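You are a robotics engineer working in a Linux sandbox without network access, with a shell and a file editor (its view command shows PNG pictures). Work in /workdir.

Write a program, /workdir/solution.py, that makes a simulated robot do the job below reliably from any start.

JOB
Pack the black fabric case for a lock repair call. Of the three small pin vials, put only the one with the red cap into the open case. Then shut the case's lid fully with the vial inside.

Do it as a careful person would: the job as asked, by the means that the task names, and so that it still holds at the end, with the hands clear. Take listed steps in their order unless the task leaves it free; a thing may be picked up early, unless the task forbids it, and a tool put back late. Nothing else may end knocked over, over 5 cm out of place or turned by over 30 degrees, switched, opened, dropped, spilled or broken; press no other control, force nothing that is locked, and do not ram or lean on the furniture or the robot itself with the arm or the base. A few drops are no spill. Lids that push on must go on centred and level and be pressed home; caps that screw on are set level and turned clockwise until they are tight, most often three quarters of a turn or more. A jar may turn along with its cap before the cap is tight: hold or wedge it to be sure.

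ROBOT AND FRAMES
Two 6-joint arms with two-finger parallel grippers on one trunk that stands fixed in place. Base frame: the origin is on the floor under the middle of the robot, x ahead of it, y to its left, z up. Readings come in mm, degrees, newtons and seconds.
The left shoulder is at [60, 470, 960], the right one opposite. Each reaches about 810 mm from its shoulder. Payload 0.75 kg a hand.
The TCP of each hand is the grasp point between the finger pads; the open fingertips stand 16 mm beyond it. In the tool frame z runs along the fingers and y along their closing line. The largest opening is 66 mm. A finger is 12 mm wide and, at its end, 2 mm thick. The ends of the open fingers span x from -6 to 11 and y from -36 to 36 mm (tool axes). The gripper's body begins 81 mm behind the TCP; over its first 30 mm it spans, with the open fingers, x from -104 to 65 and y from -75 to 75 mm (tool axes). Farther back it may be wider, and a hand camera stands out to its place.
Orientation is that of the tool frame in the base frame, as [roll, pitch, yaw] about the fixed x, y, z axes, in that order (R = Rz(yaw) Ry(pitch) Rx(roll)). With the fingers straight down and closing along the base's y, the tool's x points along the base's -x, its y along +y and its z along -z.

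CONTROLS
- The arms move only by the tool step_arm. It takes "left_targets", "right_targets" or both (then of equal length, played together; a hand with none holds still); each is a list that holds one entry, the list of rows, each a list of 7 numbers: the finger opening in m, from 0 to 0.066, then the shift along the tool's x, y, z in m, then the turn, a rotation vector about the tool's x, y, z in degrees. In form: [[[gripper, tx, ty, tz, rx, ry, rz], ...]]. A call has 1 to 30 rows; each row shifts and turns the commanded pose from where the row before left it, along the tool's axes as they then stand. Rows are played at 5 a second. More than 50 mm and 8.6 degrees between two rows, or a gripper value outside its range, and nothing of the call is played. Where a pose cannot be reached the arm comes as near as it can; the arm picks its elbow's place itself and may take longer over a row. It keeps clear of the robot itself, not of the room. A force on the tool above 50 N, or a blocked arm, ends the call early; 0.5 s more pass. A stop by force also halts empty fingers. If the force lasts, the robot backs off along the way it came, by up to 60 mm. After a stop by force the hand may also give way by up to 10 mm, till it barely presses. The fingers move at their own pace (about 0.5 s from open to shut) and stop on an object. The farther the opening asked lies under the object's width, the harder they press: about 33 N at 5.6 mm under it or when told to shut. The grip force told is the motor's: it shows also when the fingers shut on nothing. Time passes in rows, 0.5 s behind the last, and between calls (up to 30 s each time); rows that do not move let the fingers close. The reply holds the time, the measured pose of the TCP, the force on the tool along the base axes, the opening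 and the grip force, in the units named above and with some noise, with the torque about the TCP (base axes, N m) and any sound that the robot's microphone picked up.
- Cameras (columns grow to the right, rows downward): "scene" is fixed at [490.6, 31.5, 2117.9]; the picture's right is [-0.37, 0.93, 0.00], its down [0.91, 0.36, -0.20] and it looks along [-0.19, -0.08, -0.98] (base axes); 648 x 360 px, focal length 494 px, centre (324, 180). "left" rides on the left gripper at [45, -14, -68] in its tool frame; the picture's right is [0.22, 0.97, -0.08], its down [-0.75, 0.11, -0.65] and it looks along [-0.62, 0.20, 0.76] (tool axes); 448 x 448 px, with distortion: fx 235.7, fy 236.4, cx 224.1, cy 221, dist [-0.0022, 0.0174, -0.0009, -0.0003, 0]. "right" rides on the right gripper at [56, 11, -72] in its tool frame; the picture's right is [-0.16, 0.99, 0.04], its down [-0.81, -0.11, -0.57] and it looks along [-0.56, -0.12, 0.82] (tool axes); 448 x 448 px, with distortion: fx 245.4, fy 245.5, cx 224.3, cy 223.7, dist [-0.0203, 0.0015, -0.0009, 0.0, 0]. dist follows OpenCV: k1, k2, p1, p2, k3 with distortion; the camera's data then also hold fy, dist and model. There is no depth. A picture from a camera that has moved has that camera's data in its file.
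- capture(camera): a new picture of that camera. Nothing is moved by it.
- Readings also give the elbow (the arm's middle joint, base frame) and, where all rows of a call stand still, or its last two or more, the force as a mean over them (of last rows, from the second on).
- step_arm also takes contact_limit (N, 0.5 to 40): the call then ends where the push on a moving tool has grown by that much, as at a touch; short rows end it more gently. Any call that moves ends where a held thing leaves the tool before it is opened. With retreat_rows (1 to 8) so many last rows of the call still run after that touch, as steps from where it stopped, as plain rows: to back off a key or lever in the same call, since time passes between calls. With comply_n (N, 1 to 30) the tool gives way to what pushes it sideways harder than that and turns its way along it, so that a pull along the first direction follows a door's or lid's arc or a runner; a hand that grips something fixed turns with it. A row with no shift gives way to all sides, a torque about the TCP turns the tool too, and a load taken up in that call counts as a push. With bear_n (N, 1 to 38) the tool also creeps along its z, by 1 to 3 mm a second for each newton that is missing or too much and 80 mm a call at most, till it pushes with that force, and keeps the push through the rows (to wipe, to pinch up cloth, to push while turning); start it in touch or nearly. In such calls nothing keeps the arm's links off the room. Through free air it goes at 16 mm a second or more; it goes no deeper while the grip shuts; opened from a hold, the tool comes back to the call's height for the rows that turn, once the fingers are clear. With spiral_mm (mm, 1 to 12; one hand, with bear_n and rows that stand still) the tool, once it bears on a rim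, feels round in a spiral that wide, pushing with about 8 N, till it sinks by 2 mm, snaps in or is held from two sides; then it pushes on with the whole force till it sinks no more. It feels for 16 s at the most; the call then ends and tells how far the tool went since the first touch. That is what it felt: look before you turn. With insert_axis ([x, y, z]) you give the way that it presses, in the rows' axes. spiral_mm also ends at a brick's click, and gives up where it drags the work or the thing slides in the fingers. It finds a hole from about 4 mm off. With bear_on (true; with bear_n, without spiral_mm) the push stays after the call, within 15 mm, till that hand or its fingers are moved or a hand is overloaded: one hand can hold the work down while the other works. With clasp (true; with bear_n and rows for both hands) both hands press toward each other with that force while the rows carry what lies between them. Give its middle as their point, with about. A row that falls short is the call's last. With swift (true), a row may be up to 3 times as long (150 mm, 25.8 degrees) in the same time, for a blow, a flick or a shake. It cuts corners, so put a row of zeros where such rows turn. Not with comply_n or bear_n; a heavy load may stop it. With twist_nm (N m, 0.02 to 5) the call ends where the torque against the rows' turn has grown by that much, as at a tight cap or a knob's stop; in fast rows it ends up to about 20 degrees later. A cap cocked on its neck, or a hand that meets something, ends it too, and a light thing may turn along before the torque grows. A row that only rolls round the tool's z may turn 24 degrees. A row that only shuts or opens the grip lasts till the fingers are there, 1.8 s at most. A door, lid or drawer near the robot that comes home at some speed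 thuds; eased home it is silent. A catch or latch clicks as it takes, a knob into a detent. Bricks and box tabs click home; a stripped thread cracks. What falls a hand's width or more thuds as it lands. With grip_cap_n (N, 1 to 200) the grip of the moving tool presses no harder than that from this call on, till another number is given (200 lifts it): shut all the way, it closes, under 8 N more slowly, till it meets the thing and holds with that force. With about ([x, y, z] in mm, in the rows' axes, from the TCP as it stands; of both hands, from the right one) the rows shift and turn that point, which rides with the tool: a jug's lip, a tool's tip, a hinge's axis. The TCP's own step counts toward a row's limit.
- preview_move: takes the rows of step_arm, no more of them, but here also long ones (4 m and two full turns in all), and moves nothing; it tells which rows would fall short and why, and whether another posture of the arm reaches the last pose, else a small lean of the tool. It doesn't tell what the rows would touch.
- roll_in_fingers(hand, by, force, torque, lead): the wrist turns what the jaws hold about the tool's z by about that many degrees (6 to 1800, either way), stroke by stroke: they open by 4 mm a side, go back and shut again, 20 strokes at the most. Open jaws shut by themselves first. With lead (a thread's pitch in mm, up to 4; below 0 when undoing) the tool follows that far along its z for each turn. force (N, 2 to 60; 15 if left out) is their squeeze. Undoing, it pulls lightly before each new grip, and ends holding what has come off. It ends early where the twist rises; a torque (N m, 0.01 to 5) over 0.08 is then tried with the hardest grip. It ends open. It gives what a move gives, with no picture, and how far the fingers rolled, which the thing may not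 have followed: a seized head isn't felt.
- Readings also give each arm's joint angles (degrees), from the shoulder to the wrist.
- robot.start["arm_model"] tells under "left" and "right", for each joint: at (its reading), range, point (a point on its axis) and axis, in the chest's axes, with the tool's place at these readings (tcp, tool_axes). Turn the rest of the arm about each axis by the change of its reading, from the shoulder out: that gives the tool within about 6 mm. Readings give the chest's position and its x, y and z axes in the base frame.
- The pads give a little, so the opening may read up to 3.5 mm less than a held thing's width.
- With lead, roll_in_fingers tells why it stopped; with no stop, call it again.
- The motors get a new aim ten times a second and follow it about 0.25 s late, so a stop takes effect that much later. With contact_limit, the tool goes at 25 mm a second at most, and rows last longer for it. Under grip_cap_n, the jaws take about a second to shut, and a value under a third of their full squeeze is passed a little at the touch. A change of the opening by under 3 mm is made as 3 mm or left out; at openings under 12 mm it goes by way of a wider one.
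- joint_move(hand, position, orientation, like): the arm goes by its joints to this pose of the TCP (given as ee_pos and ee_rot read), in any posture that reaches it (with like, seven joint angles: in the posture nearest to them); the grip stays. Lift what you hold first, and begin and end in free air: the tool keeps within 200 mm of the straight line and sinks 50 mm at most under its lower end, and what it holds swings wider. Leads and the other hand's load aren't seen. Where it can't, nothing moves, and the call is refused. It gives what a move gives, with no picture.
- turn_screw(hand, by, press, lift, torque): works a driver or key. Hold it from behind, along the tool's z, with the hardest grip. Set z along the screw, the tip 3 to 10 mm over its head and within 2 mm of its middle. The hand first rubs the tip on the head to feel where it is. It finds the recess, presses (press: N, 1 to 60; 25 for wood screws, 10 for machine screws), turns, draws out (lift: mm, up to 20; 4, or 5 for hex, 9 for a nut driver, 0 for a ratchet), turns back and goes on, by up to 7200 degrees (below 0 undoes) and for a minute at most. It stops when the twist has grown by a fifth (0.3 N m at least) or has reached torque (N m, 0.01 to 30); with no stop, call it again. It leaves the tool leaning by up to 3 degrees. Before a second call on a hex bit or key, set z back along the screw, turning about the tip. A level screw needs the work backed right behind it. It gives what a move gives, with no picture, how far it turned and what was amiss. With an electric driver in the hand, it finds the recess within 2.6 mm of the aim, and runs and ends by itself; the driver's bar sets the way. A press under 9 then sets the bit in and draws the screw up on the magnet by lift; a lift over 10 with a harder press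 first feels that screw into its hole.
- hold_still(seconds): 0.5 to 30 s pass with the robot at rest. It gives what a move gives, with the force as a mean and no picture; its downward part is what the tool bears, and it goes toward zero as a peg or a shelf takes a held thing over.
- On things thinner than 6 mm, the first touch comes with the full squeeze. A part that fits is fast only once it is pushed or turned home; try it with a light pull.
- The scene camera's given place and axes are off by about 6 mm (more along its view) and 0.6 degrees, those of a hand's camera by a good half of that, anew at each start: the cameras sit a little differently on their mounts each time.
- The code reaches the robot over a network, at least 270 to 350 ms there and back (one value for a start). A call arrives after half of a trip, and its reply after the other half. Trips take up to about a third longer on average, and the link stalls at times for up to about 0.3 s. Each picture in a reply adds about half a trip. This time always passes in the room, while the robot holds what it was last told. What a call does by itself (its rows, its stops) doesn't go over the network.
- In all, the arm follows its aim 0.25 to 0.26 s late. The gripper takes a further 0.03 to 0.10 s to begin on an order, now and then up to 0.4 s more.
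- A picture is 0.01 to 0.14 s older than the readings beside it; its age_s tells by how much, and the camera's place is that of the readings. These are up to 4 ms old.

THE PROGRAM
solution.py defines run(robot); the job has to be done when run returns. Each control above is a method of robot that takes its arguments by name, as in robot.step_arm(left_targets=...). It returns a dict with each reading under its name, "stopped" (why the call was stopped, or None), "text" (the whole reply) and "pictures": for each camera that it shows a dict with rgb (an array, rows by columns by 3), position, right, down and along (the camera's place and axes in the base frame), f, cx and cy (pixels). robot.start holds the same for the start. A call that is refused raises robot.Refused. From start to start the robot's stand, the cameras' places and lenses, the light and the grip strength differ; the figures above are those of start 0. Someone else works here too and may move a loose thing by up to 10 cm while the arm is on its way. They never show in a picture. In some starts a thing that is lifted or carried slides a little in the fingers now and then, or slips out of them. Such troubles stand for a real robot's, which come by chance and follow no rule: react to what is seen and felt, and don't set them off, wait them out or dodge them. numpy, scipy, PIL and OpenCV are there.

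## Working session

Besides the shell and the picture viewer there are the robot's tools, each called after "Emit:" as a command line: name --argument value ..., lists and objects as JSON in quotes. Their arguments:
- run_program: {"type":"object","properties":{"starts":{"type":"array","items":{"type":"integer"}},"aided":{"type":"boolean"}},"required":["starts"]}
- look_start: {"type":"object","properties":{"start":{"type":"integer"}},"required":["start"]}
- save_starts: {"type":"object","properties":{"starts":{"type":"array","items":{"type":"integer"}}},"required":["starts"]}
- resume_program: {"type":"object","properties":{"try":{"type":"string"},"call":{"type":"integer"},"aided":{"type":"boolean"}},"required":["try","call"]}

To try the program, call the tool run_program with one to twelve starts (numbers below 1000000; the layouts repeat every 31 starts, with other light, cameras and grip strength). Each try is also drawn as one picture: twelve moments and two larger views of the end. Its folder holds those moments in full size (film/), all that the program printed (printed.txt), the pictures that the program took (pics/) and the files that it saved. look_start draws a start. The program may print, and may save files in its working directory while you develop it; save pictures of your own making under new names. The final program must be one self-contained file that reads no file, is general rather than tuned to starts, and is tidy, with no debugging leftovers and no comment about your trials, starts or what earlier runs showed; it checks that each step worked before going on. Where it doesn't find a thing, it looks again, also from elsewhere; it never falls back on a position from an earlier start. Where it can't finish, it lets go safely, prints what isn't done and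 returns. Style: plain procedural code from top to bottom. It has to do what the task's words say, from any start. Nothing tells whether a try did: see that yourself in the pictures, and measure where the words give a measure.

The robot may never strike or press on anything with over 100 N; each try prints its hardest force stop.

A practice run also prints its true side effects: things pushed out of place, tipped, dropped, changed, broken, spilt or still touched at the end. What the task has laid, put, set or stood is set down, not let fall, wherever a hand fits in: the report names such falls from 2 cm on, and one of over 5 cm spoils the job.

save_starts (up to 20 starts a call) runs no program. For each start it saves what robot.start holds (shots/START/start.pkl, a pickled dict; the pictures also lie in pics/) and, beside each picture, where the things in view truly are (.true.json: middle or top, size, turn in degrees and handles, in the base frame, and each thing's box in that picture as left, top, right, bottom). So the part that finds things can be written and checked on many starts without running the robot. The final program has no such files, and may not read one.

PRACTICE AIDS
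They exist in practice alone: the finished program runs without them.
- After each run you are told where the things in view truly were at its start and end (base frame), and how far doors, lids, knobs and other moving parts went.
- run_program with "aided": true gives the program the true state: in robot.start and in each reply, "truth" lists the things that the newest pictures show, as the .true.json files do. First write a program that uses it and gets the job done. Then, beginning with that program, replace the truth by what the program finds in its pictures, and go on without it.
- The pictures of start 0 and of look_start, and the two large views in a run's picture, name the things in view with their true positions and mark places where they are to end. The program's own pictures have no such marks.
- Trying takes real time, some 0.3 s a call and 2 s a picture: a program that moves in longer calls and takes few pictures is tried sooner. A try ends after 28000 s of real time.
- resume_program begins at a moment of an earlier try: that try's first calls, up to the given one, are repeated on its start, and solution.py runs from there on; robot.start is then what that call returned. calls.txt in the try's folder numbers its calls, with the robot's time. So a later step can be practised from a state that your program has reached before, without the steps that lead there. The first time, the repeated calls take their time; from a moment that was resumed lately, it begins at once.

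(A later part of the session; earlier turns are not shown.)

View /workdir/z.png

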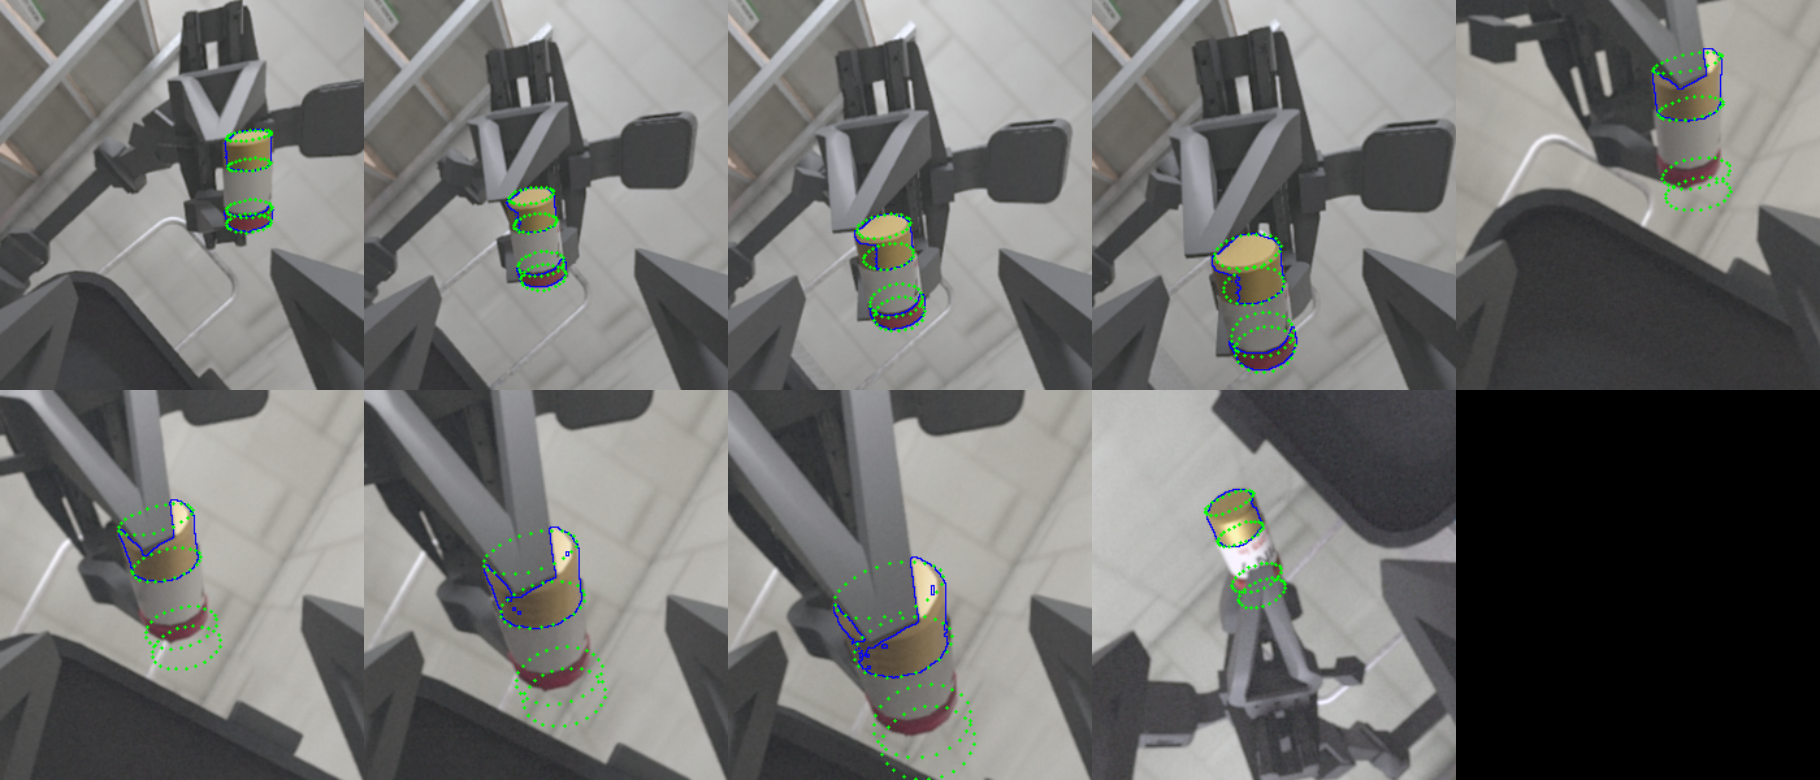

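```bash
cd /workdir && ls && cat build.sh && wc -l src/*.py && cat src/p1.py src/p2.py
```

```text
build.sh
dev
m0.png
m1.png
m2.png
mont.py
pics
runs
sheet.py
shots
solution.py
src
start0
summ.py
z.png
z1.png
zoom.py
#!/bin/bash
cd /workdir
cat src/p[1-9].py > solution.py
[ "$1" = dev ] && cat dev/footer.py >> solution.py
python3 -c "import ast;ast.parse(open('solution.py').read())"
  150 src/p1.py
  199 src/p2.py
  118 src/p3.py
  314 src/p4.py
  115 src/p5.py
  278 src/p6.py
 1174 total
"""Put the red-capped pin vial into the black case, then shut the case's lid.

Lengths are in mm, angles in degrees, and poses are 4 x 4 matrices in the base frame.
"""
from types import SimpleNamespace

import cv2
import numpy as np
from scipy import fft, ndimage
from scipy.optimize import least_squares, minimize
from scipy.spatial.transform import Rotation

X, Y, Z = np.eye(3)
SIDES = ("left", "right")

# The cart's top: half sizes of the mat, and the blue rim round it.
MAT = (216, 325)
RIM_WIDTH, RIM_HEIGHT = 10, 12

# The case: its origin is under the tray's middle, x runs along the hinge and y toward it.
CASE = (140, 98)
CORNER, WALL, FLOOR, BRIM = 35, 8, 12, 42
HINGE = np.array([0, 98, 43])
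LID, CHAMFER = 37, 10
LID_HELD, LID_LEFT = 45, 22     # the lid is gripped down to the first angle, and guided down to the second

# A vial: its origin is its middle and z points to the cap. Its size is measured, from these guesses.
VIAL_WIDTH, VIAL_LENGTH = 23, 41
CAP_HEIGHT, BODY_WIDTH = 0.35, 0.86     # as parts of the cap's width
BASE_LENGTH = 0.3                       # the brass-coloured end below the label, as a part of the length
RED, BRASS = (-0.6, 0.34), (0.42, 0.95)  # hues: 0 is red and 1 is yellow

# The hand, in the tool frame: the ends of the fingers, and where their pads hold a vial.
OPEN, FINGERTIP = 66, 16
TIP_EDGES = (0, 10)
PINCH = np.array([4.5, 0, 6])


class Setback(Exception):
    """A step did not work; the text says what was seen or felt."""


# ---------------------------------------------------------------- geometry

def unit(v):
    return v / np.linalg.norm(v, axis=-1, keepdims=True)


def heading(v):
    return np.degrees(np.arctan2(v[1], v[0]))


def distance(a, b):
    """The distance between two places as seen from above."""
    return np.linalg.norm((a - b)[:2])


def shift(*offset):
    offset = np.asarray(offset[0] if len(offset) == 1 else offset, float)
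    pose = np.tile(np.eye(4), offset.shape[:-1] + (1, 1))
    pose[..., :3, 3] = offset
    return pose


def turn(axis, degrees=1.0):
    vector = np.multiply.outer(degrees, axis)
    pose = shift(np.zeros(vector.shape))
    pose[..., :3, :3] = Rotation.from_rotvec(vector.reshape(-1, 3), degrees=True).as_matrix().reshape(vector.shape + (3,))
    return pose


def pointing(origin, z, x_hint):
    """The pose at origin with its z along z and its x as near to x_hint as can be."""
    pose = shift(origin)
    y = unit(np.cross(z, x_hint))
    pose[:3, :3] = np.column_stack([np.cross(y, unit(z)), y, unit(z)])
    return pose


def moved(pose, points):
    return points @ np.swapaxes(pose[..., :3, :3], -1, -2) + pose[..., None, :3, 3]


def local(pose, points):
    return (points - pose[:3, 3]) @ pose[:3, :3]


def step_between(a, b):
    """The shift and the rotation vector that lead from pose a to pose b, in a's axes."""
    step = np.linalg.inv(a) @ b
    return step[:3, 3], Rotation.from_matrix(step[:3, :3]).as_rotvec(degrees=True)


def lid_pose(case_pose, angle):
    """The lid's frame: its origin is the middle of its opening and z leads out through its top."""
    return case_pose @ shift(HINGE) @ turn(X, -np.asarray(angle, float)) @ shift(0, -CASE[1], 0)


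def outline(half, corner, inset, z, spacing=8):
    """Points along a rounded rectangle drawn in by inset, and the directions in which it runs."""
    radius, corners = max(corner - inset, 0.5), []
    for k, signs in enumerate(((1, 1), (-1, 1), (-1, -1), (1, -1))):
        arc = np.radians(90 * k + np.linspace(0, 90, 7))
        corners.append(np.multiply(signs, np.subtract(half, inset + radius)) + radius * np.column_stack([np.cos(arc), np.sin(arc)]))
    points, along = spread(np.vstack(corners), spacing)
    return np.column_stack([points, np.full(len(points), z)]), np.column_stack([along, np.zeros(len(along))])


def spread(corners, spacing):
    """Evenly spaced points round a closed polygon, and the directions of its sides there."""
    sides = np.roll(corners, -1, axis=0) - corners
    lengths = np.linalg.norm(sides, axis=1)
    ends = np.cumsum(lengths)
    at = np.arange(spacing / 2, ends[-1], spacing)
    k = np.searchsorted(ends, at)
    along = sides[k] / lengths[k, None]
    return corners[k] + along * (at - ends[k] + lengths[k])[:, None], along


def solid(a, b):
    """Signed distance to the region where both of two signed distances are negative."""
    return np.hypot(np.maximum(a, 0), np.maximum(b, 0)) + np.minimum(np.maximum(a, b), 0)


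def outside(points, half, corner=0):
    """How far the points lie outside a rounded rectangle, seen from above."""
    return solid(abs(points[..., 0]) - half[0] + corner, abs(points[..., 1]) - half[1] + corner) - corner


def tray_distance(case, points):
    """Distance to the tray's wall."""
    p = local(case.pose, points)
    return solid(abs(outside(p, CASE, CORNER) + WALL / 2) - WALL / 2, p[..., 2] - BRIM)


def lid_distance(case, points):
    p = local(lid_pose(case.pose, case.lid), points)
    edge = outside(p, CASE, CORNER)
    wall = solid(abs(edge + WALL / 2) - WALL / 2, abs(p[..., 2] - (LID - CHAMFER) / 2) - (LID - CHAMFER) / 2)
    return np.minimum(wall, solid(edge + CHAMFER / 2, abs(p[..., 2] - LID + CHAMFER / 2) - CHAMFER / 2))


def climb(score, start, steps):
    """The nearby maximum of score: its value and its place."""
    start = np.asarray(start, float)
    best = minimize(lambda u: -score(start + u * steps), np.zeros(len(start)), method="Nelder-Mead",
                    options=dict(initial_simplex=np.eye(len(start) + 1, len(start), -1), xatol=0.05, fatol=1e-3))
    return -best.fun, start + best.x * steps


# ---------------------------------------------------------------- seeing

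def as_view(picture):
    """A picture without distortion or colour cast, with its camera's lens and pose."""
    lens = np.array([[picture["f"], 0, picture["cx"]], [0, picture.get("fy", picture["f"]), picture["cy"]], [0, 0, 1.0]])
    rgb = np.asarray(picture["rgb"], np.float32)
    if picture.get("dist") is not None:
        rgb = cv2.undistort(rgb, lens, np.array(picture["dist"], float))
    rgb = rgb / np.median((rgb + 1) / (rgb.mean(axis=2, keepdims=True) + 1), axis=(0, 1))
    pose = pointing(picture["position"], np.array(picture["along"], float), np.array(picture["right"], float))
    return SimpleNamespace(rgb=rgb, lens=lens, pose=pose, shade=np.log(cv2.GaussianBlur(rgb.max(axis=2), (0, 0), 0.8) + 8))


def project(view, points):
    p = local(view.pose, points) @ view.lens.T
    return p[..., :2] / np.maximum(p[..., 2:], 1)


def on_level(view, pixels, z):
    """Where the pixels' lines of sight meet the height z."""
    rays = np.insert(np.asarray(pixels, float), 2, 1, axis=-1) @ (view.pose[:3, :3] @ np.linalg.inv(view.lens)).T
    return view.pose[:3, 3] + rays * (z - view.pose[2, 3]) / np.minimum(rays[..., 2:], -1e-3)


def sample(image, pixels):
    return ndimage.map_coordinates(image, [pixels[..., 1], pixels[..., 0]], order=1)


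def slopes(shade):
    """Toward where the picture gets brighter, as complex numbers whose size is near 1 at a clear edge."""
    down, across = np.gradient(shade)
    slope = across + 1j * down
    return slope / np.hypot(abs(slope), 2.5 * np.median(abs(slope[slope != 0])))


def contrast(field, pixels, along):
    """The slopes on an outline; their real part lies across it and is positive where its inside is the brighter."""
    return sample(field, pixels) / (unit(along) @ [-1j, 1])


def edge_contrast(view, field, points, along):
    pixels = project(view, points)
    return contrast(field, pixels, project(view, points + along) - pixels)


def grid(*ticks):
    return np.stack(np.meshgrid(*ticks), axis=-1).reshape(-1, len(ticks))


def from_above(view, image, middle, reach, cell):
    """The image laid on the level plane through middle (x along its rows), and its cells' places."""
    ticks = np.arange(-reach, reach, cell)
    places = middle + np.stack(np.broadcast_arrays(ticks, ticks[:, None], 0), axis=-1)
    return sample(image, project(view, places)), places


def best_match(field, places, points, weights, yaws):
    """Slide and turn a pattern of weighted points over a field seen from above; gives the best x, y and yaw.

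    Complex weights are directions, which turn with the pattern.
    """
    size, cell = len(field), places[0, 1, 0] - places[0, 0, 0]
    spectrum, found = fft.fft2(field.astype(np.complex64)), []
    for yaw in yaws:
        pattern = np.zeros((size, size), np.complex64)
        at = np.round(moved(turn(Z, yaw), points) / cell).astype(int) % size
        np.add.at(pattern, (at[:, 1], at[:, 0]), weights * (np.exp(1j * np.radians(yaw)) if np.iscomplexobj(weights) else 1))
        match = fft.ifft2(spectrum * fft.fft2(pattern).conj()).real
        peak = np.unravel_index(match.argmax(), match.shape)
        found.append((match[peak], *places[peak][:2], yaw))
    return max(found)[1:]


def find_cart(view, rough_height):
    """The pose of the mat's middle, from the blue rim, with x pointing away from the robot; or None."""
    red, green, blue = np.moveaxis(cv2.GaussianBlur(view.rgb, (0, 0), 0.8), 2, 0)
    blueness = np.clip((blue - red) / (red + green + blue + 30) - 0.03, 0, 0.2) / 0.2
    rim, along = outline(MAT, 0, -RIM_WIDTH / 2, RIM_HEIGHT)
    inward = np.cross(Z, along)
    middle = on_level(view, view.lens[:2, 2], rough_height + RIM_HEIGHT)
    field, places = from_above(view, cv2.GaussianBlur(blueness, (0, 0), 1.5), middle, 960, 6)
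    x, y, yaw = best_match(field, places, np.vstack([rim, rim + 25 * inward]), np.repeat([1, -1], len(rim)), np.arange(-90, 90, 1.5))

    def score(v):
        pose = shift(v[:3]) @ turn(Z, v[3])
        return np.mean(sample(blueness, project(view, moved(pose, rim))) - sample(blueness, project(view, moved(pose, rim + 8 * inward))))

    fit, v = climb(score, [x, y, rough_height, yaw], [4, 4, 10, 1])
    return shift(v[:3]) @ turn(Z, v[3]) if fit > 0.12 else None


def edges(*outlines):
    """Points, directions and signs of outlines (inset, z, sign) of the case; +1 is brighter inside, -1 darker."""
    parts = [(*outline(CASE, CORNER, inset, z), sign) for inset, z, sign in outlines]
    return SimpleNamespace(points=np.vstack([part[0] for part in parts]), along=np.vstack([part[1] for part in parts]),
                           signs=np.concatenate([np.full(len(part[0]), part[2]) for part in parts]))


# From above, the tray's brim is a bright ring and the lid's chamfer a dark one.
BRIM_EDGES = edges((0, BRIM, 1), (WALL, BRIM, -1))
LID_EDGES = edges((0, 0, 0), (WALL, 0, 0), (0, LID - CHAMFER, -1), (CHAMFER, LID, 1))


def in_sight(view, case, points):
    """Which of the points the lid doesn't hide."""
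    sight = points[:, None] + unit(view.pose[:3, 3] - points)[:, None] * np.arange(4, 240, 5)[:, None]
    return lid_distance(case, sight).min(axis=1) > -0.5


def find_case(view, cart, last=None):
    """The case's pose and its lid's angle, from the edges of brim and lid; or None.

    last is the case as it was known before. Only a lid that has been lowered since is sought near shut.
    """
    field = slopes(view.shade)

    def placed(v):
        return SimpleNamespace(pose=shift(v[0], v[1], cart[2, 3]) @ turn(Z, v[2]), lid=np.clip(v[3], 0, 115))

    def parts(v):
        case = placed(v)
        return (case.pose, BRIM_EDGES), (lid_pose(case.pose, case.lid), LID_EDGES)

    def shown(v):
        return [in_sight(view, placed(v), moved(pose, part.points)) for pose, part in parts(v)]

    def score(v, seen):
        brim, lid = (edge_contrast(view, field, moved(pose, part.points), part.along @ pose[:3, :3].T) * keep
                     for (pose, part), keep in zip(parts(v), seen))
        upward = max(np.cos(np.radians(placed(v).lid)), 0)
        return (brim.real @ BRIM_EDGES.signs + upward * lid.real @ LID_EDGES.signs + 0.6 * np.sum(lid ** 2).real) / len(brim)

    def matched(part, height):
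        shade, places = from_above(view, view.shade, cart[:3, 3] + height * Z, 400, 2.5)
        wanted = outside(local(cart, places), MAT) < -2
        if last is not None:
            wanted &= outside(local(last.pose, places), CASE) < 130
        level_field = ndimage.gaussian_filter(slopes(shade) * wanted, 0.7)
        return best_match(level_field, places, part.points, part.signs * (part.along[:, :2] @ [1j, -1]), yaws)

    yaws = np.arange(-90, 90, 1.5) if last is None else heading(last.pose[:3, 0]) + np.arange(-36, 37, 1.5)
    x, y, yaw = matched(BRIM_EDGES, BRIM)
    guesses = [(x, y, yaw + half_turn, lid) for half_turn in ((0, 180) if last is None else (0,)) for lid in range(40, 116, 3)]
    guesses = sorted(guesses, key=lambda v: -score(v, shown(v)))[:4]
    if last is not None:
        guesses.append((*last.pose[:2, 3], heading(last.pose[:3, 0]), last.lid))
    if last is not None and last.lid < LID_HELD:
        x, y, yaw = matched(LID_EDGES, HINGE[2] + LID - CHAMFER / 2)
        guesses += [(x, y, yaw, lid) for lid in (2, 12, 25)] + [(*guesses[4][:3], lid) for lid in (35, 45, 60)]
    fits = [climb(lambda v, seen=shown(guess): score(v, seen), guess, [2, 2, 1, 2]) for guess in guesses]
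    fit, v = max(fits, key=lambda found: found[0])
    find_case.last = fit, [round(f[0], 2) for f in fits]
    return placed(v) if fit > 0.45 else None


def find_lid(view, guess):
    """The pose of the raised lid, near guess, from its dark shape seen end on; or None."""
    eye = local(guess, view.pose[:3, 3])
    corner = np.array([np.sign(eye[0]) * (CASE[0] - 10), 10 - CASE[1], LID / 2])
    sight = pointing(corner, corner - eye, Z)

    def placed(v):
        return guess @ shift(moved(sight, v[None, :3])[0]) @ turn(v[3:]) @ shift(-corner)

    def score(v, field):
        points = moved(placed(v), LID_EDGES.points)
        pixels = project(view, points[local(view.pose, points)[:, 2] > 20]).astype(np.float32)
        darkness = -contrast(field, *spread(cv2.convexHull(pixels, clockwise=True)[:, 0], 2)).real.sum() / 200
        return darkness * (1 - 0.01 * np.sum((v / [20, 15, 15, 4, 3, 3]) ** 2))

    fields = [ndimage.gaussian_filter(slopes(view.shade), blur) for blur in (6, 3, 1.5, 0.7)]
    v = max(grid(np.arange(-48, 49, 6.0), [-16, 0, 16], [-20, 0, 20], [-6, 0, 6], [0], [0]), key=lambda v: score(v, fields[0]))
    for field in fields:
        fit, v = climb(lambda v: score(v, field), v, [2, 4, 8, 2, 2, 2])
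    find_lid.last = fit, v
    return placed(v) if fit > 0.5 else None


def camera_offset(view, field):
    """How far a hand's camera sits from its given place, from the outline of the open fingers.

    The view's pose is in the tool frame.
    """
    corners = np.array([[15.3, 44.2, -9.7], [10.5, 32.4, 15.3], [0.6, 32.4, 15.3], [-7.2, 32.4, -23.7]])
    sides = np.diff(corners, axis=0)
    points = (corners[:-1, None] + sides[:, None] * np.linspace(0.1, 0.9, 14)[:, None]).reshape(-1, 3)
    along = np.repeat(unit(sides), 14, axis=0)
    points, along = np.vstack([points, points * [1, -1, 1]]), np.vstack([along, along * [-1, 1, -1]])

    def score(offset, field):
        darkness = -edge_contrast(view, field, points - offset[..., None, :], along).real.mean(axis=-1)
        return darkness * (1 - 0.0005 * np.sum(offset ** 2, axis=-1))

    guesses = grid(np.arange(-9, 9.1, 1.5), np.arange(-9, 9.1, 1.5), [-8, -4, 0, 4, 8]) @ view.pose[:3, :3].T
    guesses = guesses[np.argsort(-score(guesses, ndimage.gaussian_filter(field, 2)))[:4]]
    fit, offset = max((climb(lambda offset: score(offset, field), guess, [1, 1, 1]) for guess in guesses), key=lambda found: found[0])
    camera_offset.fit = fit
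    return offset
```

```bash
cd /workdir && cat src/p3.py src/p4.py
```

```text
RING = np.column_stack([np.cos(np.arange(24) * np.pi / 12), np.sin(np.arange(24) * np.pi / 12), np.zeros(24)])


def blobs(mask, least):
    """The pixels (column, row) of each patch of the mask that has at least so many."""
    labels, count = ndimage.label(mask, np.ones((3, 3)))
    sizes = np.bincount(labels.ravel())
    return [np.argwhere(labels == k)[:, ::-1] for k in range(1, count + 1) if sizes[k] >= least]


def vial_ends(view, hues, expected):
    """The pixels of each patch of these hues that is of a vial's size, largest first.

    expected(pixel) gives the place of a vial that is seen there, or None where there can be none.
    """
    red, green, blue = np.moveaxis(view.rgb, 2, 0)
    excess = red - np.minimum(green, blue)
    excess *= (green - blue > hues[0] * excess) & (green - blue < hues[1] * excess)
    found = []
    for core in blobs(excess > np.maximum(0.33 * red, 14), 8):
        place = expected(core.mean(axis=0))
        if place is None:
            continue
        near = np.zeros(red.shape, np.uint8)
        near[core[:, 1], core[:, 0]] = 1
        mask = cv2.dilate(near, np.ones((5, 5))) & (excess > 0.45 * np.median(excess[core[:, 1], core[:, 0]]))
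        if 40 < mask.sum() * (local(view.pose, place)[2] / view.lens[0, 0]) ** 2 < 1400:
            found.append(np.argwhere(mask)[:, ::-1])
    return sorted(found, key=len, reverse=True)


def vial_patches(view, cart):
    """The pixels of each bright or coloured thing on the mat."""
    rows, columns = np.indices(view.shade.shape)
    inset = -outside(local(cart, on_level(view, np.stack([columns, rows], axis=-1), cart[2, 3] + RIM_HEIGHT)), MAT)
    on_mat = inset > 0
    red, green, blue = np.moveaxis(view.rgb, 2, 0)
    ground = np.percentile(red[on_mat], 80) if on_mat.any() else 255
    mask = (red > 1.7 * ground) | (red - blue > np.maximum(0.3 * red, 14)) | (blue - red > np.maximum(0.4 * blue, 20)) & (inset > 12)
    return blobs(ndimage.binary_closing(mask & on_mat, np.ones((3, 3))), 20)


def doubts(width=1.5, length=2.5, direction=40, level=12):
    return SimpleNamespace(width=width, length=length, direction=direction, level=level)


def fit_vial(view, guess, parts, doubt, level=None):
    """Fit the vial's pose and size to the outlines of its parts: the pixels of "cap", "base" or "whole".

    level is the height of what it rests on. doubt says how far the guess's width, length and
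    direction, and that level, may be off.
    """
    extents = {name: (pixels @ RING[:, :2].T).max(axis=0) + 0.3 for name, pixels in parts.items()}
    scatter = 0.4 + 0.015 * np.sqrt(min(map(len, parts.values())))

    def shaped(v):
        return SimpleNamespace(pose=guess.pose @ shift(v[:3]) @ turn([v[3], v[4], 0]), width=guess.width + v[5], length=guess.length + v[6])

    def misfit(v):
        vial = shaped(v)
        axis, middle = vial.pose[:3, 2], vial.pose[:3, 3]
        rings = np.array([project(view, moved(vial.pose, RING * width * vial.width / 2 + z * Z)) @ RING[:, :2].T for width, z in (
            (1, vial.length / 2), (1, vial.length / 2 - CAP_HEIGHT * vial.width),
            (BODY_WIDTH, (BASE_LENGTH - 0.5) * vial.length), (BODY_WIDTH, -vial.length / 2))])
        model = dict(cap=rings[:2], base=rings[2:], whole=rings)
        gaps = np.concatenate([model[name].max(axis=(0, 1)) - extent for name, extent in extents.items()]) / scatter
        rules = [v[5] / doubt.width, v[6] / doubt.length, v[3] / doubt.direction, v[4] / doubt.direction]
        if level is not None and abs(guess.pose[2, 2]) > 0.7:
            rules += [(middle[2] - level - vial.length / 2) / doubt.level, axis[0] / 0.07, axis[1] / 0.07]
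        elif level is not None:
            rules += [(middle[2] - level - 0.47 * vial.width) / doubt.level, axis[2] / 0.07]
        return np.concatenate([0.5 * gaps / (1 + (gaps / 2) ** 2) ** 0.3, rules])

    best = least_squares(misfit, np.zeros(7), x_scale=[2, 2, 2, 3, 3, 1, 1], max_nfev=60)
    vial = shaped(best.x)
    vial.misfit = best.cost
    return vial


def find_vial(view, cart, level, size, doubt, standing=None):
    """The red-capped vial as it lies or stands on the cart at about this level; or None."""
    def expected(pixel):
        place = on_level(view, pixel, level + (0.9 * size.length if standing else size.width / 2))
        return place if outside(local(cart, place), MAT) < 25 else None

    for cap in vial_ends(view, RED, expected):
        middle = cap.mean(axis=0)
        whole = min(vial_patches(view, cart) + [cap], key=lambda patch: (np.linalg.norm(patch - middle, axis=1).min() > 3, -len(patch)))
        head = on_level(view, middle, level + size.width / 2)
        whole = np.vstack([cap, whole[np.linalg.norm(on_level(view, whole, head[2]) - head, axis=1) < 90]])
        axis = unit(head - on_level(view, whole.mean(axis=0), head[2]) + 0.01 * X)
        poses = {False: pointing(head - 0.4 * size.length * axis, axis, Z),
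                 True: shift(on_level(view, middle, level + 0.9 * size.length) - 0.4 * size.length * Z)}
        fits = [fit_vial(view, SimpleNamespace(pose=pose, width=size.width, length=size.length), dict(cap=cap, whole=whole), doubt, level)
                for upright, pose in poses.items() if standing in (None, upright)]
        return min(fits, key=lambda vial: vial.misfit)
    return None


def find_held_vial(view, guess):
    """The vial in the other hand, near guess, from as much of its cap and base as the fingers leave in sight; or None."""
    middle = guess.pose[:3, 3]
    scale = view.lens[0, 0] / local(view.pose, middle)[2]
    caps, bases = (vial_ends(view, hues, lambda pixel: middle if np.linalg.norm(pixel - project(view, middle)) < 90 * scale else None)[:3]
                   for hues in (RED, BRASS))
    exact = doubts(width=0.01, length=0.01, direction=4)
    choices = [dict(cap=cap, base=base) for cap in caps for base in bases] + [dict(cap=cap) for cap in caps] + [dict(base=base) for base in bases]
    best, least = None, 60
    for parts in choices:
        vial = fit_vial(view, guess, parts, exact)
        cost = vial.misfit + 20 * (2 - len(parts)) + (np.linalg.norm(vial.pose[:3, 3] - middle) / 15) ** 2
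        if DEBUG: print('   ', list(parts), local(view.pose, vial.pose[:3, 3]).round(1), step_between(guess.pose, vial.pose)[1].round(), round(vial.misfit, 1), round(cost, 1))
        if cost < least:
            best, least = vial, cost
            vial.parts = parts
    return best

DEBUG = False
# ---------------------------------------------------------------- planning

# Joints are kept as: swing, rise of the upper arm, rise of the forearm, roll, bend and spin of the wrist.
TOOL_ON_WRIST = pointing([0, 0, 0], X, -Z)
SIDE_ON = pointing([0, 0, 0], -X, Z)    # a tool that points at the z axis and closes across it
BOTH_WAYS = turn(Z, [0, 180])

# The hand as balls (x, y, z, radius) in the tool frame; a finger's y counts from its pad.
FINGER_BALLS = np.array([[5, 2, 12, 4], [4, 4, 2, 6.5], [4, 7, -12, 9], [2, 11, -30, 13], [0, 15, -50, 17], [0, 19, -72, 21]])
BODY_BALLS = np.array([[0, -52, -98, 24], [0, -18, -98, 27], [0, 18, -98, 27], [0, 52, -98, 24], [-82, 0, -105, 30],
                       [-42, 0, -118, 20], [0, 0, -140, 36], [0, 0, -175, 34], [0, 0, -205, 34]])
FINGERS = 2 * len(FINGER_BALLS)


def combined(*choices):
    """Every product of one pose from each of the choices."""
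    poses = np.eye(4)
    for choice in choices:
        poses = poses.reshape(-1, 1, 4, 4) @ choice.reshape(1, -1, 4, 4)
    return poses.reshape(-1, 4, 4)


def arm_frames(arm, joints):
    """The poses of elbow, wrist and tool."""
    swing, upper, fore, roll, bend, spin = np.moveaxis(joints, -1, 0)
    elbow = shift(arm.shoulder) @ turn(Z, swing) @ turn(Y, -upper) @ shift(arm.upper * X)
    wrist = elbow @ turn(Y, upper - fore) @ shift(arm.fore * X)
    return elbow, wrist, wrist @ turn(X, roll) @ turn(Y, bend) @ turn(X, spin) @ shift(arm.hand * X) @ TOOL_ON_WRIST


def joints_for(arm, poses):
    """The joints that reach the poses with the elbow up; a pose out of reach gives a straight arm."""
    x, y, z = np.moveaxis(poses[..., :3, 3] - arm.hand * poses[..., :3, 2] - arm.shoulder, -1, 0)
    span, rise = np.sqrt(x * x + y * y + z * z), np.arctan2(z, np.hypot(x, y))
    upper, fore = (np.degrees(rise + sign * np.arccos(np.clip((a * a + span * span - b * b) / (2 * a * span), -1, 1)))
                   for sign, a, b in ((1, arm.upper, arm.fore), (-1, arm.fore, arm.upper)))
    swing = np.degrees(np.arctan2(y, x))
    m = turn(Y, fore) @ turn(Z, -swing) @ poses @ TOOL_ON_WRIST.T
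    wrist = np.degrees([np.arctan2(m[..., 1, 0], -m[..., 2, 0]), np.arccos(np.clip(m[..., 0, 0], -1, 1)),
                        np.arctan2(m[..., 0, 1], m[..., 0, 2])])
    return np.stack([swing, upper, fore, *wrist], axis=-1)


def slack(joints):
    """How many degrees the joints are from a limit, a straight arm or a straight wrist."""
    swing, upper, fore, roll, bend, spin = np.moveaxis(joints, -1, 0)
    return np.min([135 - abs(swing), upper - 12, 170 - upper, upper - fore - 22, 158 - upper + fore,
                   170 - abs(roll), bend - 12, 124 - bend, 173 - abs(spin)], axis=0)


def hand_balls(arm, opening):
    finger = FINGER_BALLS + [0, opening / 2, 0, 0]
    camera = [*(arm.camera[:3, 3] - 10 * arm.camera[:3, 2]), 20]
    return np.vstack([finger, finger * [1, -1, 1, 1], BODY_BALLS, camera])


def arm_balls(arm, joints, opening):
    """The middles and radii of balls that cover the hand, fingers first, and the arm."""
    elbow, wrist, tool = arm_frames(arm, joints)
    hand = hand_balls(arm, opening)
    links = moved(wrist, np.outer([-0.17, -0.35, -0.55, -0.8], arm.fore * X)), moved(elbow, np.outer([0, -0.3], arm.upper * X))
    return np.concatenate([moved(tool, hand[:, :3]), *links], axis=-2), np.append(hand[:, 3], [32, 32, 32, 35, 45, 40])


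def ball_gaps(middles, radii, others, other_radii):
    """From each ball to the nearest of the others."""
    squares = (middles ** 2).sum(axis=-1)[..., None] + (others ** 2).sum(axis=-1) - 2 * middles @ others.T
    return (np.sqrt(np.maximum(squares, 0)) - other_radii).min(axis=-1) - radii


def clearance(job, arm, joints, opening, at_work=False, lid=True, partner=True):
    """The least gap between the arm and what is round it.

    Fingers at work are guided by sight and touch: they may meet the mat and come nearer to things.
    """
    middles, radii = arm_balls(arm, joints, opening)
    finger = at_work * (np.arange(len(radii)) < FINGERS)
    gaps = [np.full(middles.shape[:-1], 500.0)]
    if job.cart is not None:
        on_cart = local(job.cart, middles)
        rim = solid(abs(outside(on_cart, MAT) - RIM_WIDTH / 2) - RIM_WIDTH / 2, on_cart[..., 2] - RIM_HEIGHT)
        beyond = MAT[0] + 40 - on_cart[..., 0] + 1000 * (abs(on_cart[..., 1]) > 2 * MAT[1])
        gaps += [on_cart[..., 2] + 15 + 100 * finger, rim + 10, beyond]
    if job.case is not None:
        gaps.append(tray_distance(job.case, middles))
        if lid:
            gaps.append(lid_distance(job.case, middles))
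    if len(job.others):
        gaps.append(ball_gaps(middles, 0, job.others, 22))
    if partner:
        other = other_arm(job, arm)
        gaps.append(ball_gaps(middles, 0, *arm_balls(other, joints_for(other, other.pose), other.opening)))
    return (np.min(gaps, axis=0) - radii + 10 * finger).min(axis=-1)


def other_arm(job, arm):
    return job.arms[arm is job.arms[0]]


def rate(job, arm, courses, opening, **options):
    """For courses of poses (course, step, 4, 4): the least slack and the least gap along each."""
    joints = joints_for(arm, courses)
    ease = slack(joints).min(axis=-1) - 1000 * (abs(np.diff(joints, axis=-2)).max(axis=(-1, -2), initial=0) > 150)
    gap = np.full(len(courses), -1000.0)
    if (ease > 0).any():
        gap[ease > 0] = clearance(job, arm, joints[ease > 0], opening, at_work=True, **options).min(axis=-1)
    return ease, gap


def comfort(ease):
    return 0.8 * np.minimum(ease, 10) + 0.5 * np.minimum(ease, 22)


def staleness(job, poses):
    """How much the poses are like those that have been tried before, so that a new try goes another way."""
    likeness = 0
    for tried in job.tried:
        apart = np.sum((poses - tried)[..., :3, :] ** 2 / [0.3, 0.3, 0.3, 1600], axis=(-1, -2))
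        likeness += np.exp(-apart)
    return 8 * likeness


def tilt_of(poses):
    """How far the tool leans from pointing straight down."""
    return np.degrees(np.arccos(np.clip(-poses[..., 2, 2], -1, 1)))


def turning(arm, poses):
    """How far the wrist has to turn from where it is."""
    return abs(joints_for(arm, poses) - joints_for(arm, arm.pose))[..., 3:].sum(axis=-1)


def way_to(job, arm, goal):
    """Tool poses along a way through free air to goal; a held vial stays over the cart."""
    ends = joints_for(arm, np.array([arm.pose, goal]))
    at_ends = clearance(job, arm, ends, arm.opening)
    shares = np.array([np.interp(np.linspace(0, 3, 31), range(4), corner) for corner in np.eye(4)]).T

    def judge(vias):
        joints = shares @ np.concatenate([np.broadcast_to(ends[:1], vias[:, :1].shape), vias, np.broadcast_to(ends[1:], vias[:, :1].shape)], axis=1)
        tools = arm_frames(arm, joints)[2]
        places = tools[..., :3, 3]
        from_ends = np.linalg.norm(places[..., None, :] - places[:, None, [0, -1]], axis=-1)
        wanted_gap, wanted_slack = (at_ends + 0.25 * from_ends).min(axis=-1), (slack(ends) + 0.1 * from_ends).min(axis=-1)
        gaps = clearance(job, arm, joints, arm.opening)
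        short = np.maximum(np.minimum(wanted_gap, 55) - gaps, 0) + 2 * np.maximum(np.minimum(wanted_slack, 10) - slack(joints), 0)
        if job.holder is arm:
            short += 0.3 * np.maximum(outside(local(job.cart, places), MAT) + 50, 0)
        length = np.linalg.norm(np.diff(places, axis=1), axis=-1).sum(axis=1) + abs(np.diff(joints, axis=1)).sum(axis=(1, 2))
        return short.max(axis=1) + short.mean(axis=1) + 0.02 * length, gaps.min(axis=1), tools

    middle, scatter = np.linspace(*ends, 4)[1:3], np.tile([15.0, 20, 25, 12, 15, 12], (2, 1))
    best, chance = middle, np.random.default_rng(0)
    for _ in range(6):
        vias = np.concatenate([best[None], middle + scatter * chance.normal(size=(120, 2, 6))])
        cost, gaps, tools = judge(vias)
        order = np.argsort(cost)
        best, middle, scatter = vias[order[0]], vias[order[:12]].mean(axis=0), 0.3 * scatter + 0.6 * vias[order[:12]].std(axis=0)
    if gaps[order[0]] < min(8, *at_ends) - 4:
        raise Setback(f"the {arm.side} arm has no clear way")
    return tools[order[0]]


def grips_across(rounds, leans, offsets):
    """Tool poses in the vial's frame that close across it, leaning toward the cap and set off along it."""
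    return combined(turn(Z, rounds), shift(np.outer(offsets, Z)), turn(Y, np.negative(leans)), SIDE_ON, BOTH_WAYS, shift(-PINCH))


def grips_by_ends(rounds):
    return combined(turn(Z, rounds), SIDE_ON, turn(Z, [90, -90]), shift(-PINCH))


def is_by_ends(grips):
    return abs(grips[..., 2, 1]) > 0.9


def is_standing(vial):
    return abs(vial.pose[2, 2]) > 0.7


def resting_pose(vial, like=X):
    """The vial's pose set level: x is up if it lies, and toward like if it stands."""
    if is_standing(vial):
        return pointing(vial.pose[:3, 3], Z, like)
    return pointing(vial.pose[:3, 3], vial.pose[:3, 2] * [1, 1, 0], Z)


def plan_pick(job):
    """The arm, its grip in the vial's frame and a pose from which it comes in."""
    vial, leans = job.vial, np.arange(-40, 41, 10)
    if is_standing(vial):
        grips = grips_across(np.arange(0, 360, 15), [50, 60, 70, 80], [vial.length / 2 - 10])
    else:
        grips = np.vstack([grips_by_ends(leans), grips_across([0], leans, [0])])
    asides = np.vstack([[0, 0, 0], 25 * RING[::3]])
    grips, asides = np.repeat(grips, len(asides), axis=0), np.tile(asides, (len(grips), 1))
    held = resting_pose(vial) @ grips
    lowest = shift(np.outer(job.cart[2, 3] + FINGERTIP - held[:, 2, 3], Z)) @ held
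    courses = np.stack([shift(asides) @ held @ shift(-75 * Z), held @ shift(-35 * Z), lowest], axis=1)
    plans = []
    for arm in job.arms:
        ease, gap = rate(job, arm, courses, OPEN)
        sight = -(held @ arm.camera)[:, 2, 2]
        worth = (np.minimum(gap, 35) + comfort(ease) + 30 * np.minimum(sight, 0.7) - 0.1 * tilt_of(held) - staleness(job, held)
                 + 15 * is_by_ends(grips) - 0.02 * turning(arm, held) - 0.05 * np.linalg.norm(asides, axis=1))
        k = worth.argmax()
        plans.append(SimpleNamespace(arm=arm, grip=grips[k], pose=held[k], start=courses[k, 0], gap=gap[k], worth=worth[k], ease=ease[k]))
    plan = max(plans, key=lambda plan: plan.worth)
    if plan.gap < 0:
        raise Setback("neither hand can get at the vial")
    job.tried.append(plan.pose)
    return plan


def plan_set_down(job, arm, spots):
    """The best pose in which the arm rests its vial on one of the spots, with the gap round it on the way down."""
    vial, rounds = job.vial, np.arange(0, 360, 15)
    rests = np.vstack([combined(shift(vial.width / 2 * Z), turn(Z, rounds), turn(Y, 90), turn(Z, rounds)),
                       combined(shift(vial.length / 2 * Z), turn(Z, rounds))]) @ job.grip
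    tips = moved(rests, np.array([[x, y, FINGERTIP] for x in TIP_EDGES for y in (-arm.width / 2 - 2, arm.width / 2 + 2)]))
    fall = np.maximum(-tips[..., 2].min(axis=1), 0)
    keep = (tilt_of(rests) < 55) & (fall < 9)
    poses, fall = combined(shift(spots), shift(np.outer(fall[keep], Z)) @ rests[keep]), np.tile(fall[keep], len(spots))
    if not len(poses):
        return None
    ease, gap = rate(job, arm, shift(np.outer([75, 35, 0], Z)) @ poses[:, None], min(arm.width + 16, OPEN))
    worth = np.minimum(gap, 45) + comfort(ease) - fall - 0.1 * tilt_of(poses) - 0.02 * turning(arm, poses) - staleness(job, poses)
    k = worth.argmax()
    return SimpleNamespace(pose=poses[k], gap=gap[k], ease=ease[k]) if gap[k] > 0 else None


def tray_spots(job):
    return moved(job.case.pose, np.array([[x, y, FLOOR] for x in (-75, -40, 0) for y in (-35, -10, 15)]))


def plan_hand_over(job, giver, taker):
    """The giver's pose above the case, and the taker's grip in the vial's frame."""
    rounds = np.arange(0, 360, 15)
    across = grips_across(rounds, [-40, -20, 0, 20, 40], np.array([-1, 0, 1]) * (job.vial.length / 2 - 11))
    grips = np.vstack([across, grips_by_ends(rounds)])
    giving = hand_balls(giver, giver.width)
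    gaps = []
    for opening, back in ((OPEN, 35), (OPEN, 0), (job.vial.width, 0)):
        taking = hand_balls(taker, opening)
        gap = ball_gaps(moved(grips @ shift(-back * Z), taking[:, :3]), taking[:, 3], moved(job.grip, giving[:, :3]), giving[:, 3])
        gaps.append(np.minimum(gap[:, :FINGERS].min(axis=1), gap[:, FINGERS:].min(axis=1) - 20))
    merit = 2 * np.minimum(np.min(gaps, axis=0), 13) - 0.3 * abs((grips @ shift(PINCH))[:, 2, 3]) - 3 * abs(grips[:, 2, 2])
    chosen = np.argsort(-merit)[:48]
    grips, merit = grips[chosen], merit[chosen]

    spots = moved(job.case.pose, np.array([[x, y, z] for x in (-90, -20) for y in (30, 110) for z in (300, 350)]))
    yaws = heading(spots[0] - giver.shoulder) + np.arange(-45, 46, 15)
    offers = combined(shift(spots), turn(Z, yaws), turn(Y, [0, 20, 40]), TOOL_ON_WRIST, turn(Z, np.arange(0, 360, 30)))
    ease, gap = rate(job, giver, offers[:, None] @ shift(np.outer([0, -70], Z)), OPEN)
    value = np.minimum(gap, 50) + 0.7 * np.minimum(ease, 20) - 0.03 * turning(giver, offers) - 0.05 * offers[:, 2, 3]
    chosen = np.argsort(-value)[:500]
    offers, value = offers[chosen], value[chosen] - 1000 * (gap[chosen] < 15)

    takes = combined(offers @ np.linalg.inv(job.grip), grips)
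    worth = np.add.outer(value, merit).ravel() + 0.7 * np.minimum(slack(joints_for(taker, takes)), 20) - 0.03 * turning(taker, takes)
    chosen = np.argsort(-worth)[:1500]
    ease, gap = rate(job, taker, takes[chosen, None] @ shift(np.outer([0, -35, -75], Z)), OPEN, partner=False)
    k = (worth[chosen] + np.minimum(gap, 50) + comfort(ease) - staleness(job, takes[chosen])).argmax()
    offer, grip = divmod(chosen[k], len(grips))
    if gap[k] < 15 or value[offer] < -500:
        raise Setback("the hands cannot meet above the case")
    job.tried.append(takes[chosen[k]])
    return SimpleNamespace(offer=offers[offer], grip=grips[grip], merit=merit[grip], gap=gap[k], ease=ease[k])



def lid_course(case, grip):
    """Tool poses that turn the gripped lid down to LID_HELD, and those that guide it on between the open fingertips."""
    gripped = lid_pose(case.pose, np.linspace(case.lid, min(case.lid, LID_HELD), 9)) @ grip
    outward = np.sign(grip[0, 3]) * X
    guided = lid_pose(case.pose, np.linspace(min(case.lid, LID_HELD), LID_LEFT, 4)) @ shift(12 * outward) @ grip
    guided[:, :3, :3] = gripped[-1, :3, :3]
    return gripped, np.vstack([guided, shift([60 * case.pose[:3, :3] @ outward]) @ guided[-1]])


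def plan_lid_grip(job):
    """The arm and its grip on one end of the lid, in the lid's frame, with the camera on the hinge's side."""
    grips = np.array([pointing([end * (CASE[0] - 18), y, LID / 2], -end * X * np.cos(lean) + Y * np.sin(lean), Y)
                      for end in (-1, 1) for y in (-10, -30) for lean in np.radians([-10, 0, 10, 20, 30])])
    starts = lid_pose(job.case.pose, job.case.lid) @ grips @ shift(-85 * Z)
    courses = np.array([np.vstack([start[None], *lid_course(job.case, grip)]) for start, grip in zip(starts, grips)])
    plans = []
    for arm in job.arms:
        ease, gap = rate(job, arm, courses, OPEN, lid=False)
        worth = comfort(ease) + np.minimum(gap, 15) - 8 * abs(grips[:, 1, 2]) - 0.07 * grips[:, 1, 3] - staleness(job, starts)
        k = worth.argmax()
        plans.append(SimpleNamespace(arm=arm, grip=grips[k], start=starts[k], worth=worth[k], ease=ease[k], gap=gap[k]))
    plan = max(plans, key=lambda plan: plan.worth)
    if plan.gap < 0:
        raise Setback("neither hand can get at the lid")
    job.tried.append(plan.start)
    return plan


def plan_press(job):
    """The arm and the pose in which its shut fingers rest on the lid, near the catch."""
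    spots = moved(lid_pose(job.case.pose, job.case.lid), np.array([[x, 36 - CASE[1], LID] for x in (-60, -30, 0)])) + FINGERTIP * Z
    plans = []
    for arm in job.arms:
        poses = combined(shift(spots), turn(Z, heading(spots[0] - arm.shoulder)), turn(Y, [90, 80, 70, 60]), TOOL_ON_WRIST)
        ease, gap = rate(job, arm, shift(np.outer([70, 0, -30], Z)) @ poses[:, None], 0, lid=False)
        worth = comfort(ease) - 0.3 * tilt_of(poses) + 0.05 * local(job.case.pose, poses[:, :3, 3])[:, 0]
        k = worth.argmax()
        plans.append(SimpleNamespace(arm=arm, pose=poses[k], worth=worth[k], ease=ease[k]))
    plan = max(plans, key=lambda plan: plan.worth)
    if plan.ease < 0:
        raise Setback("neither hand can reach the top of the lid")
    return plan
```

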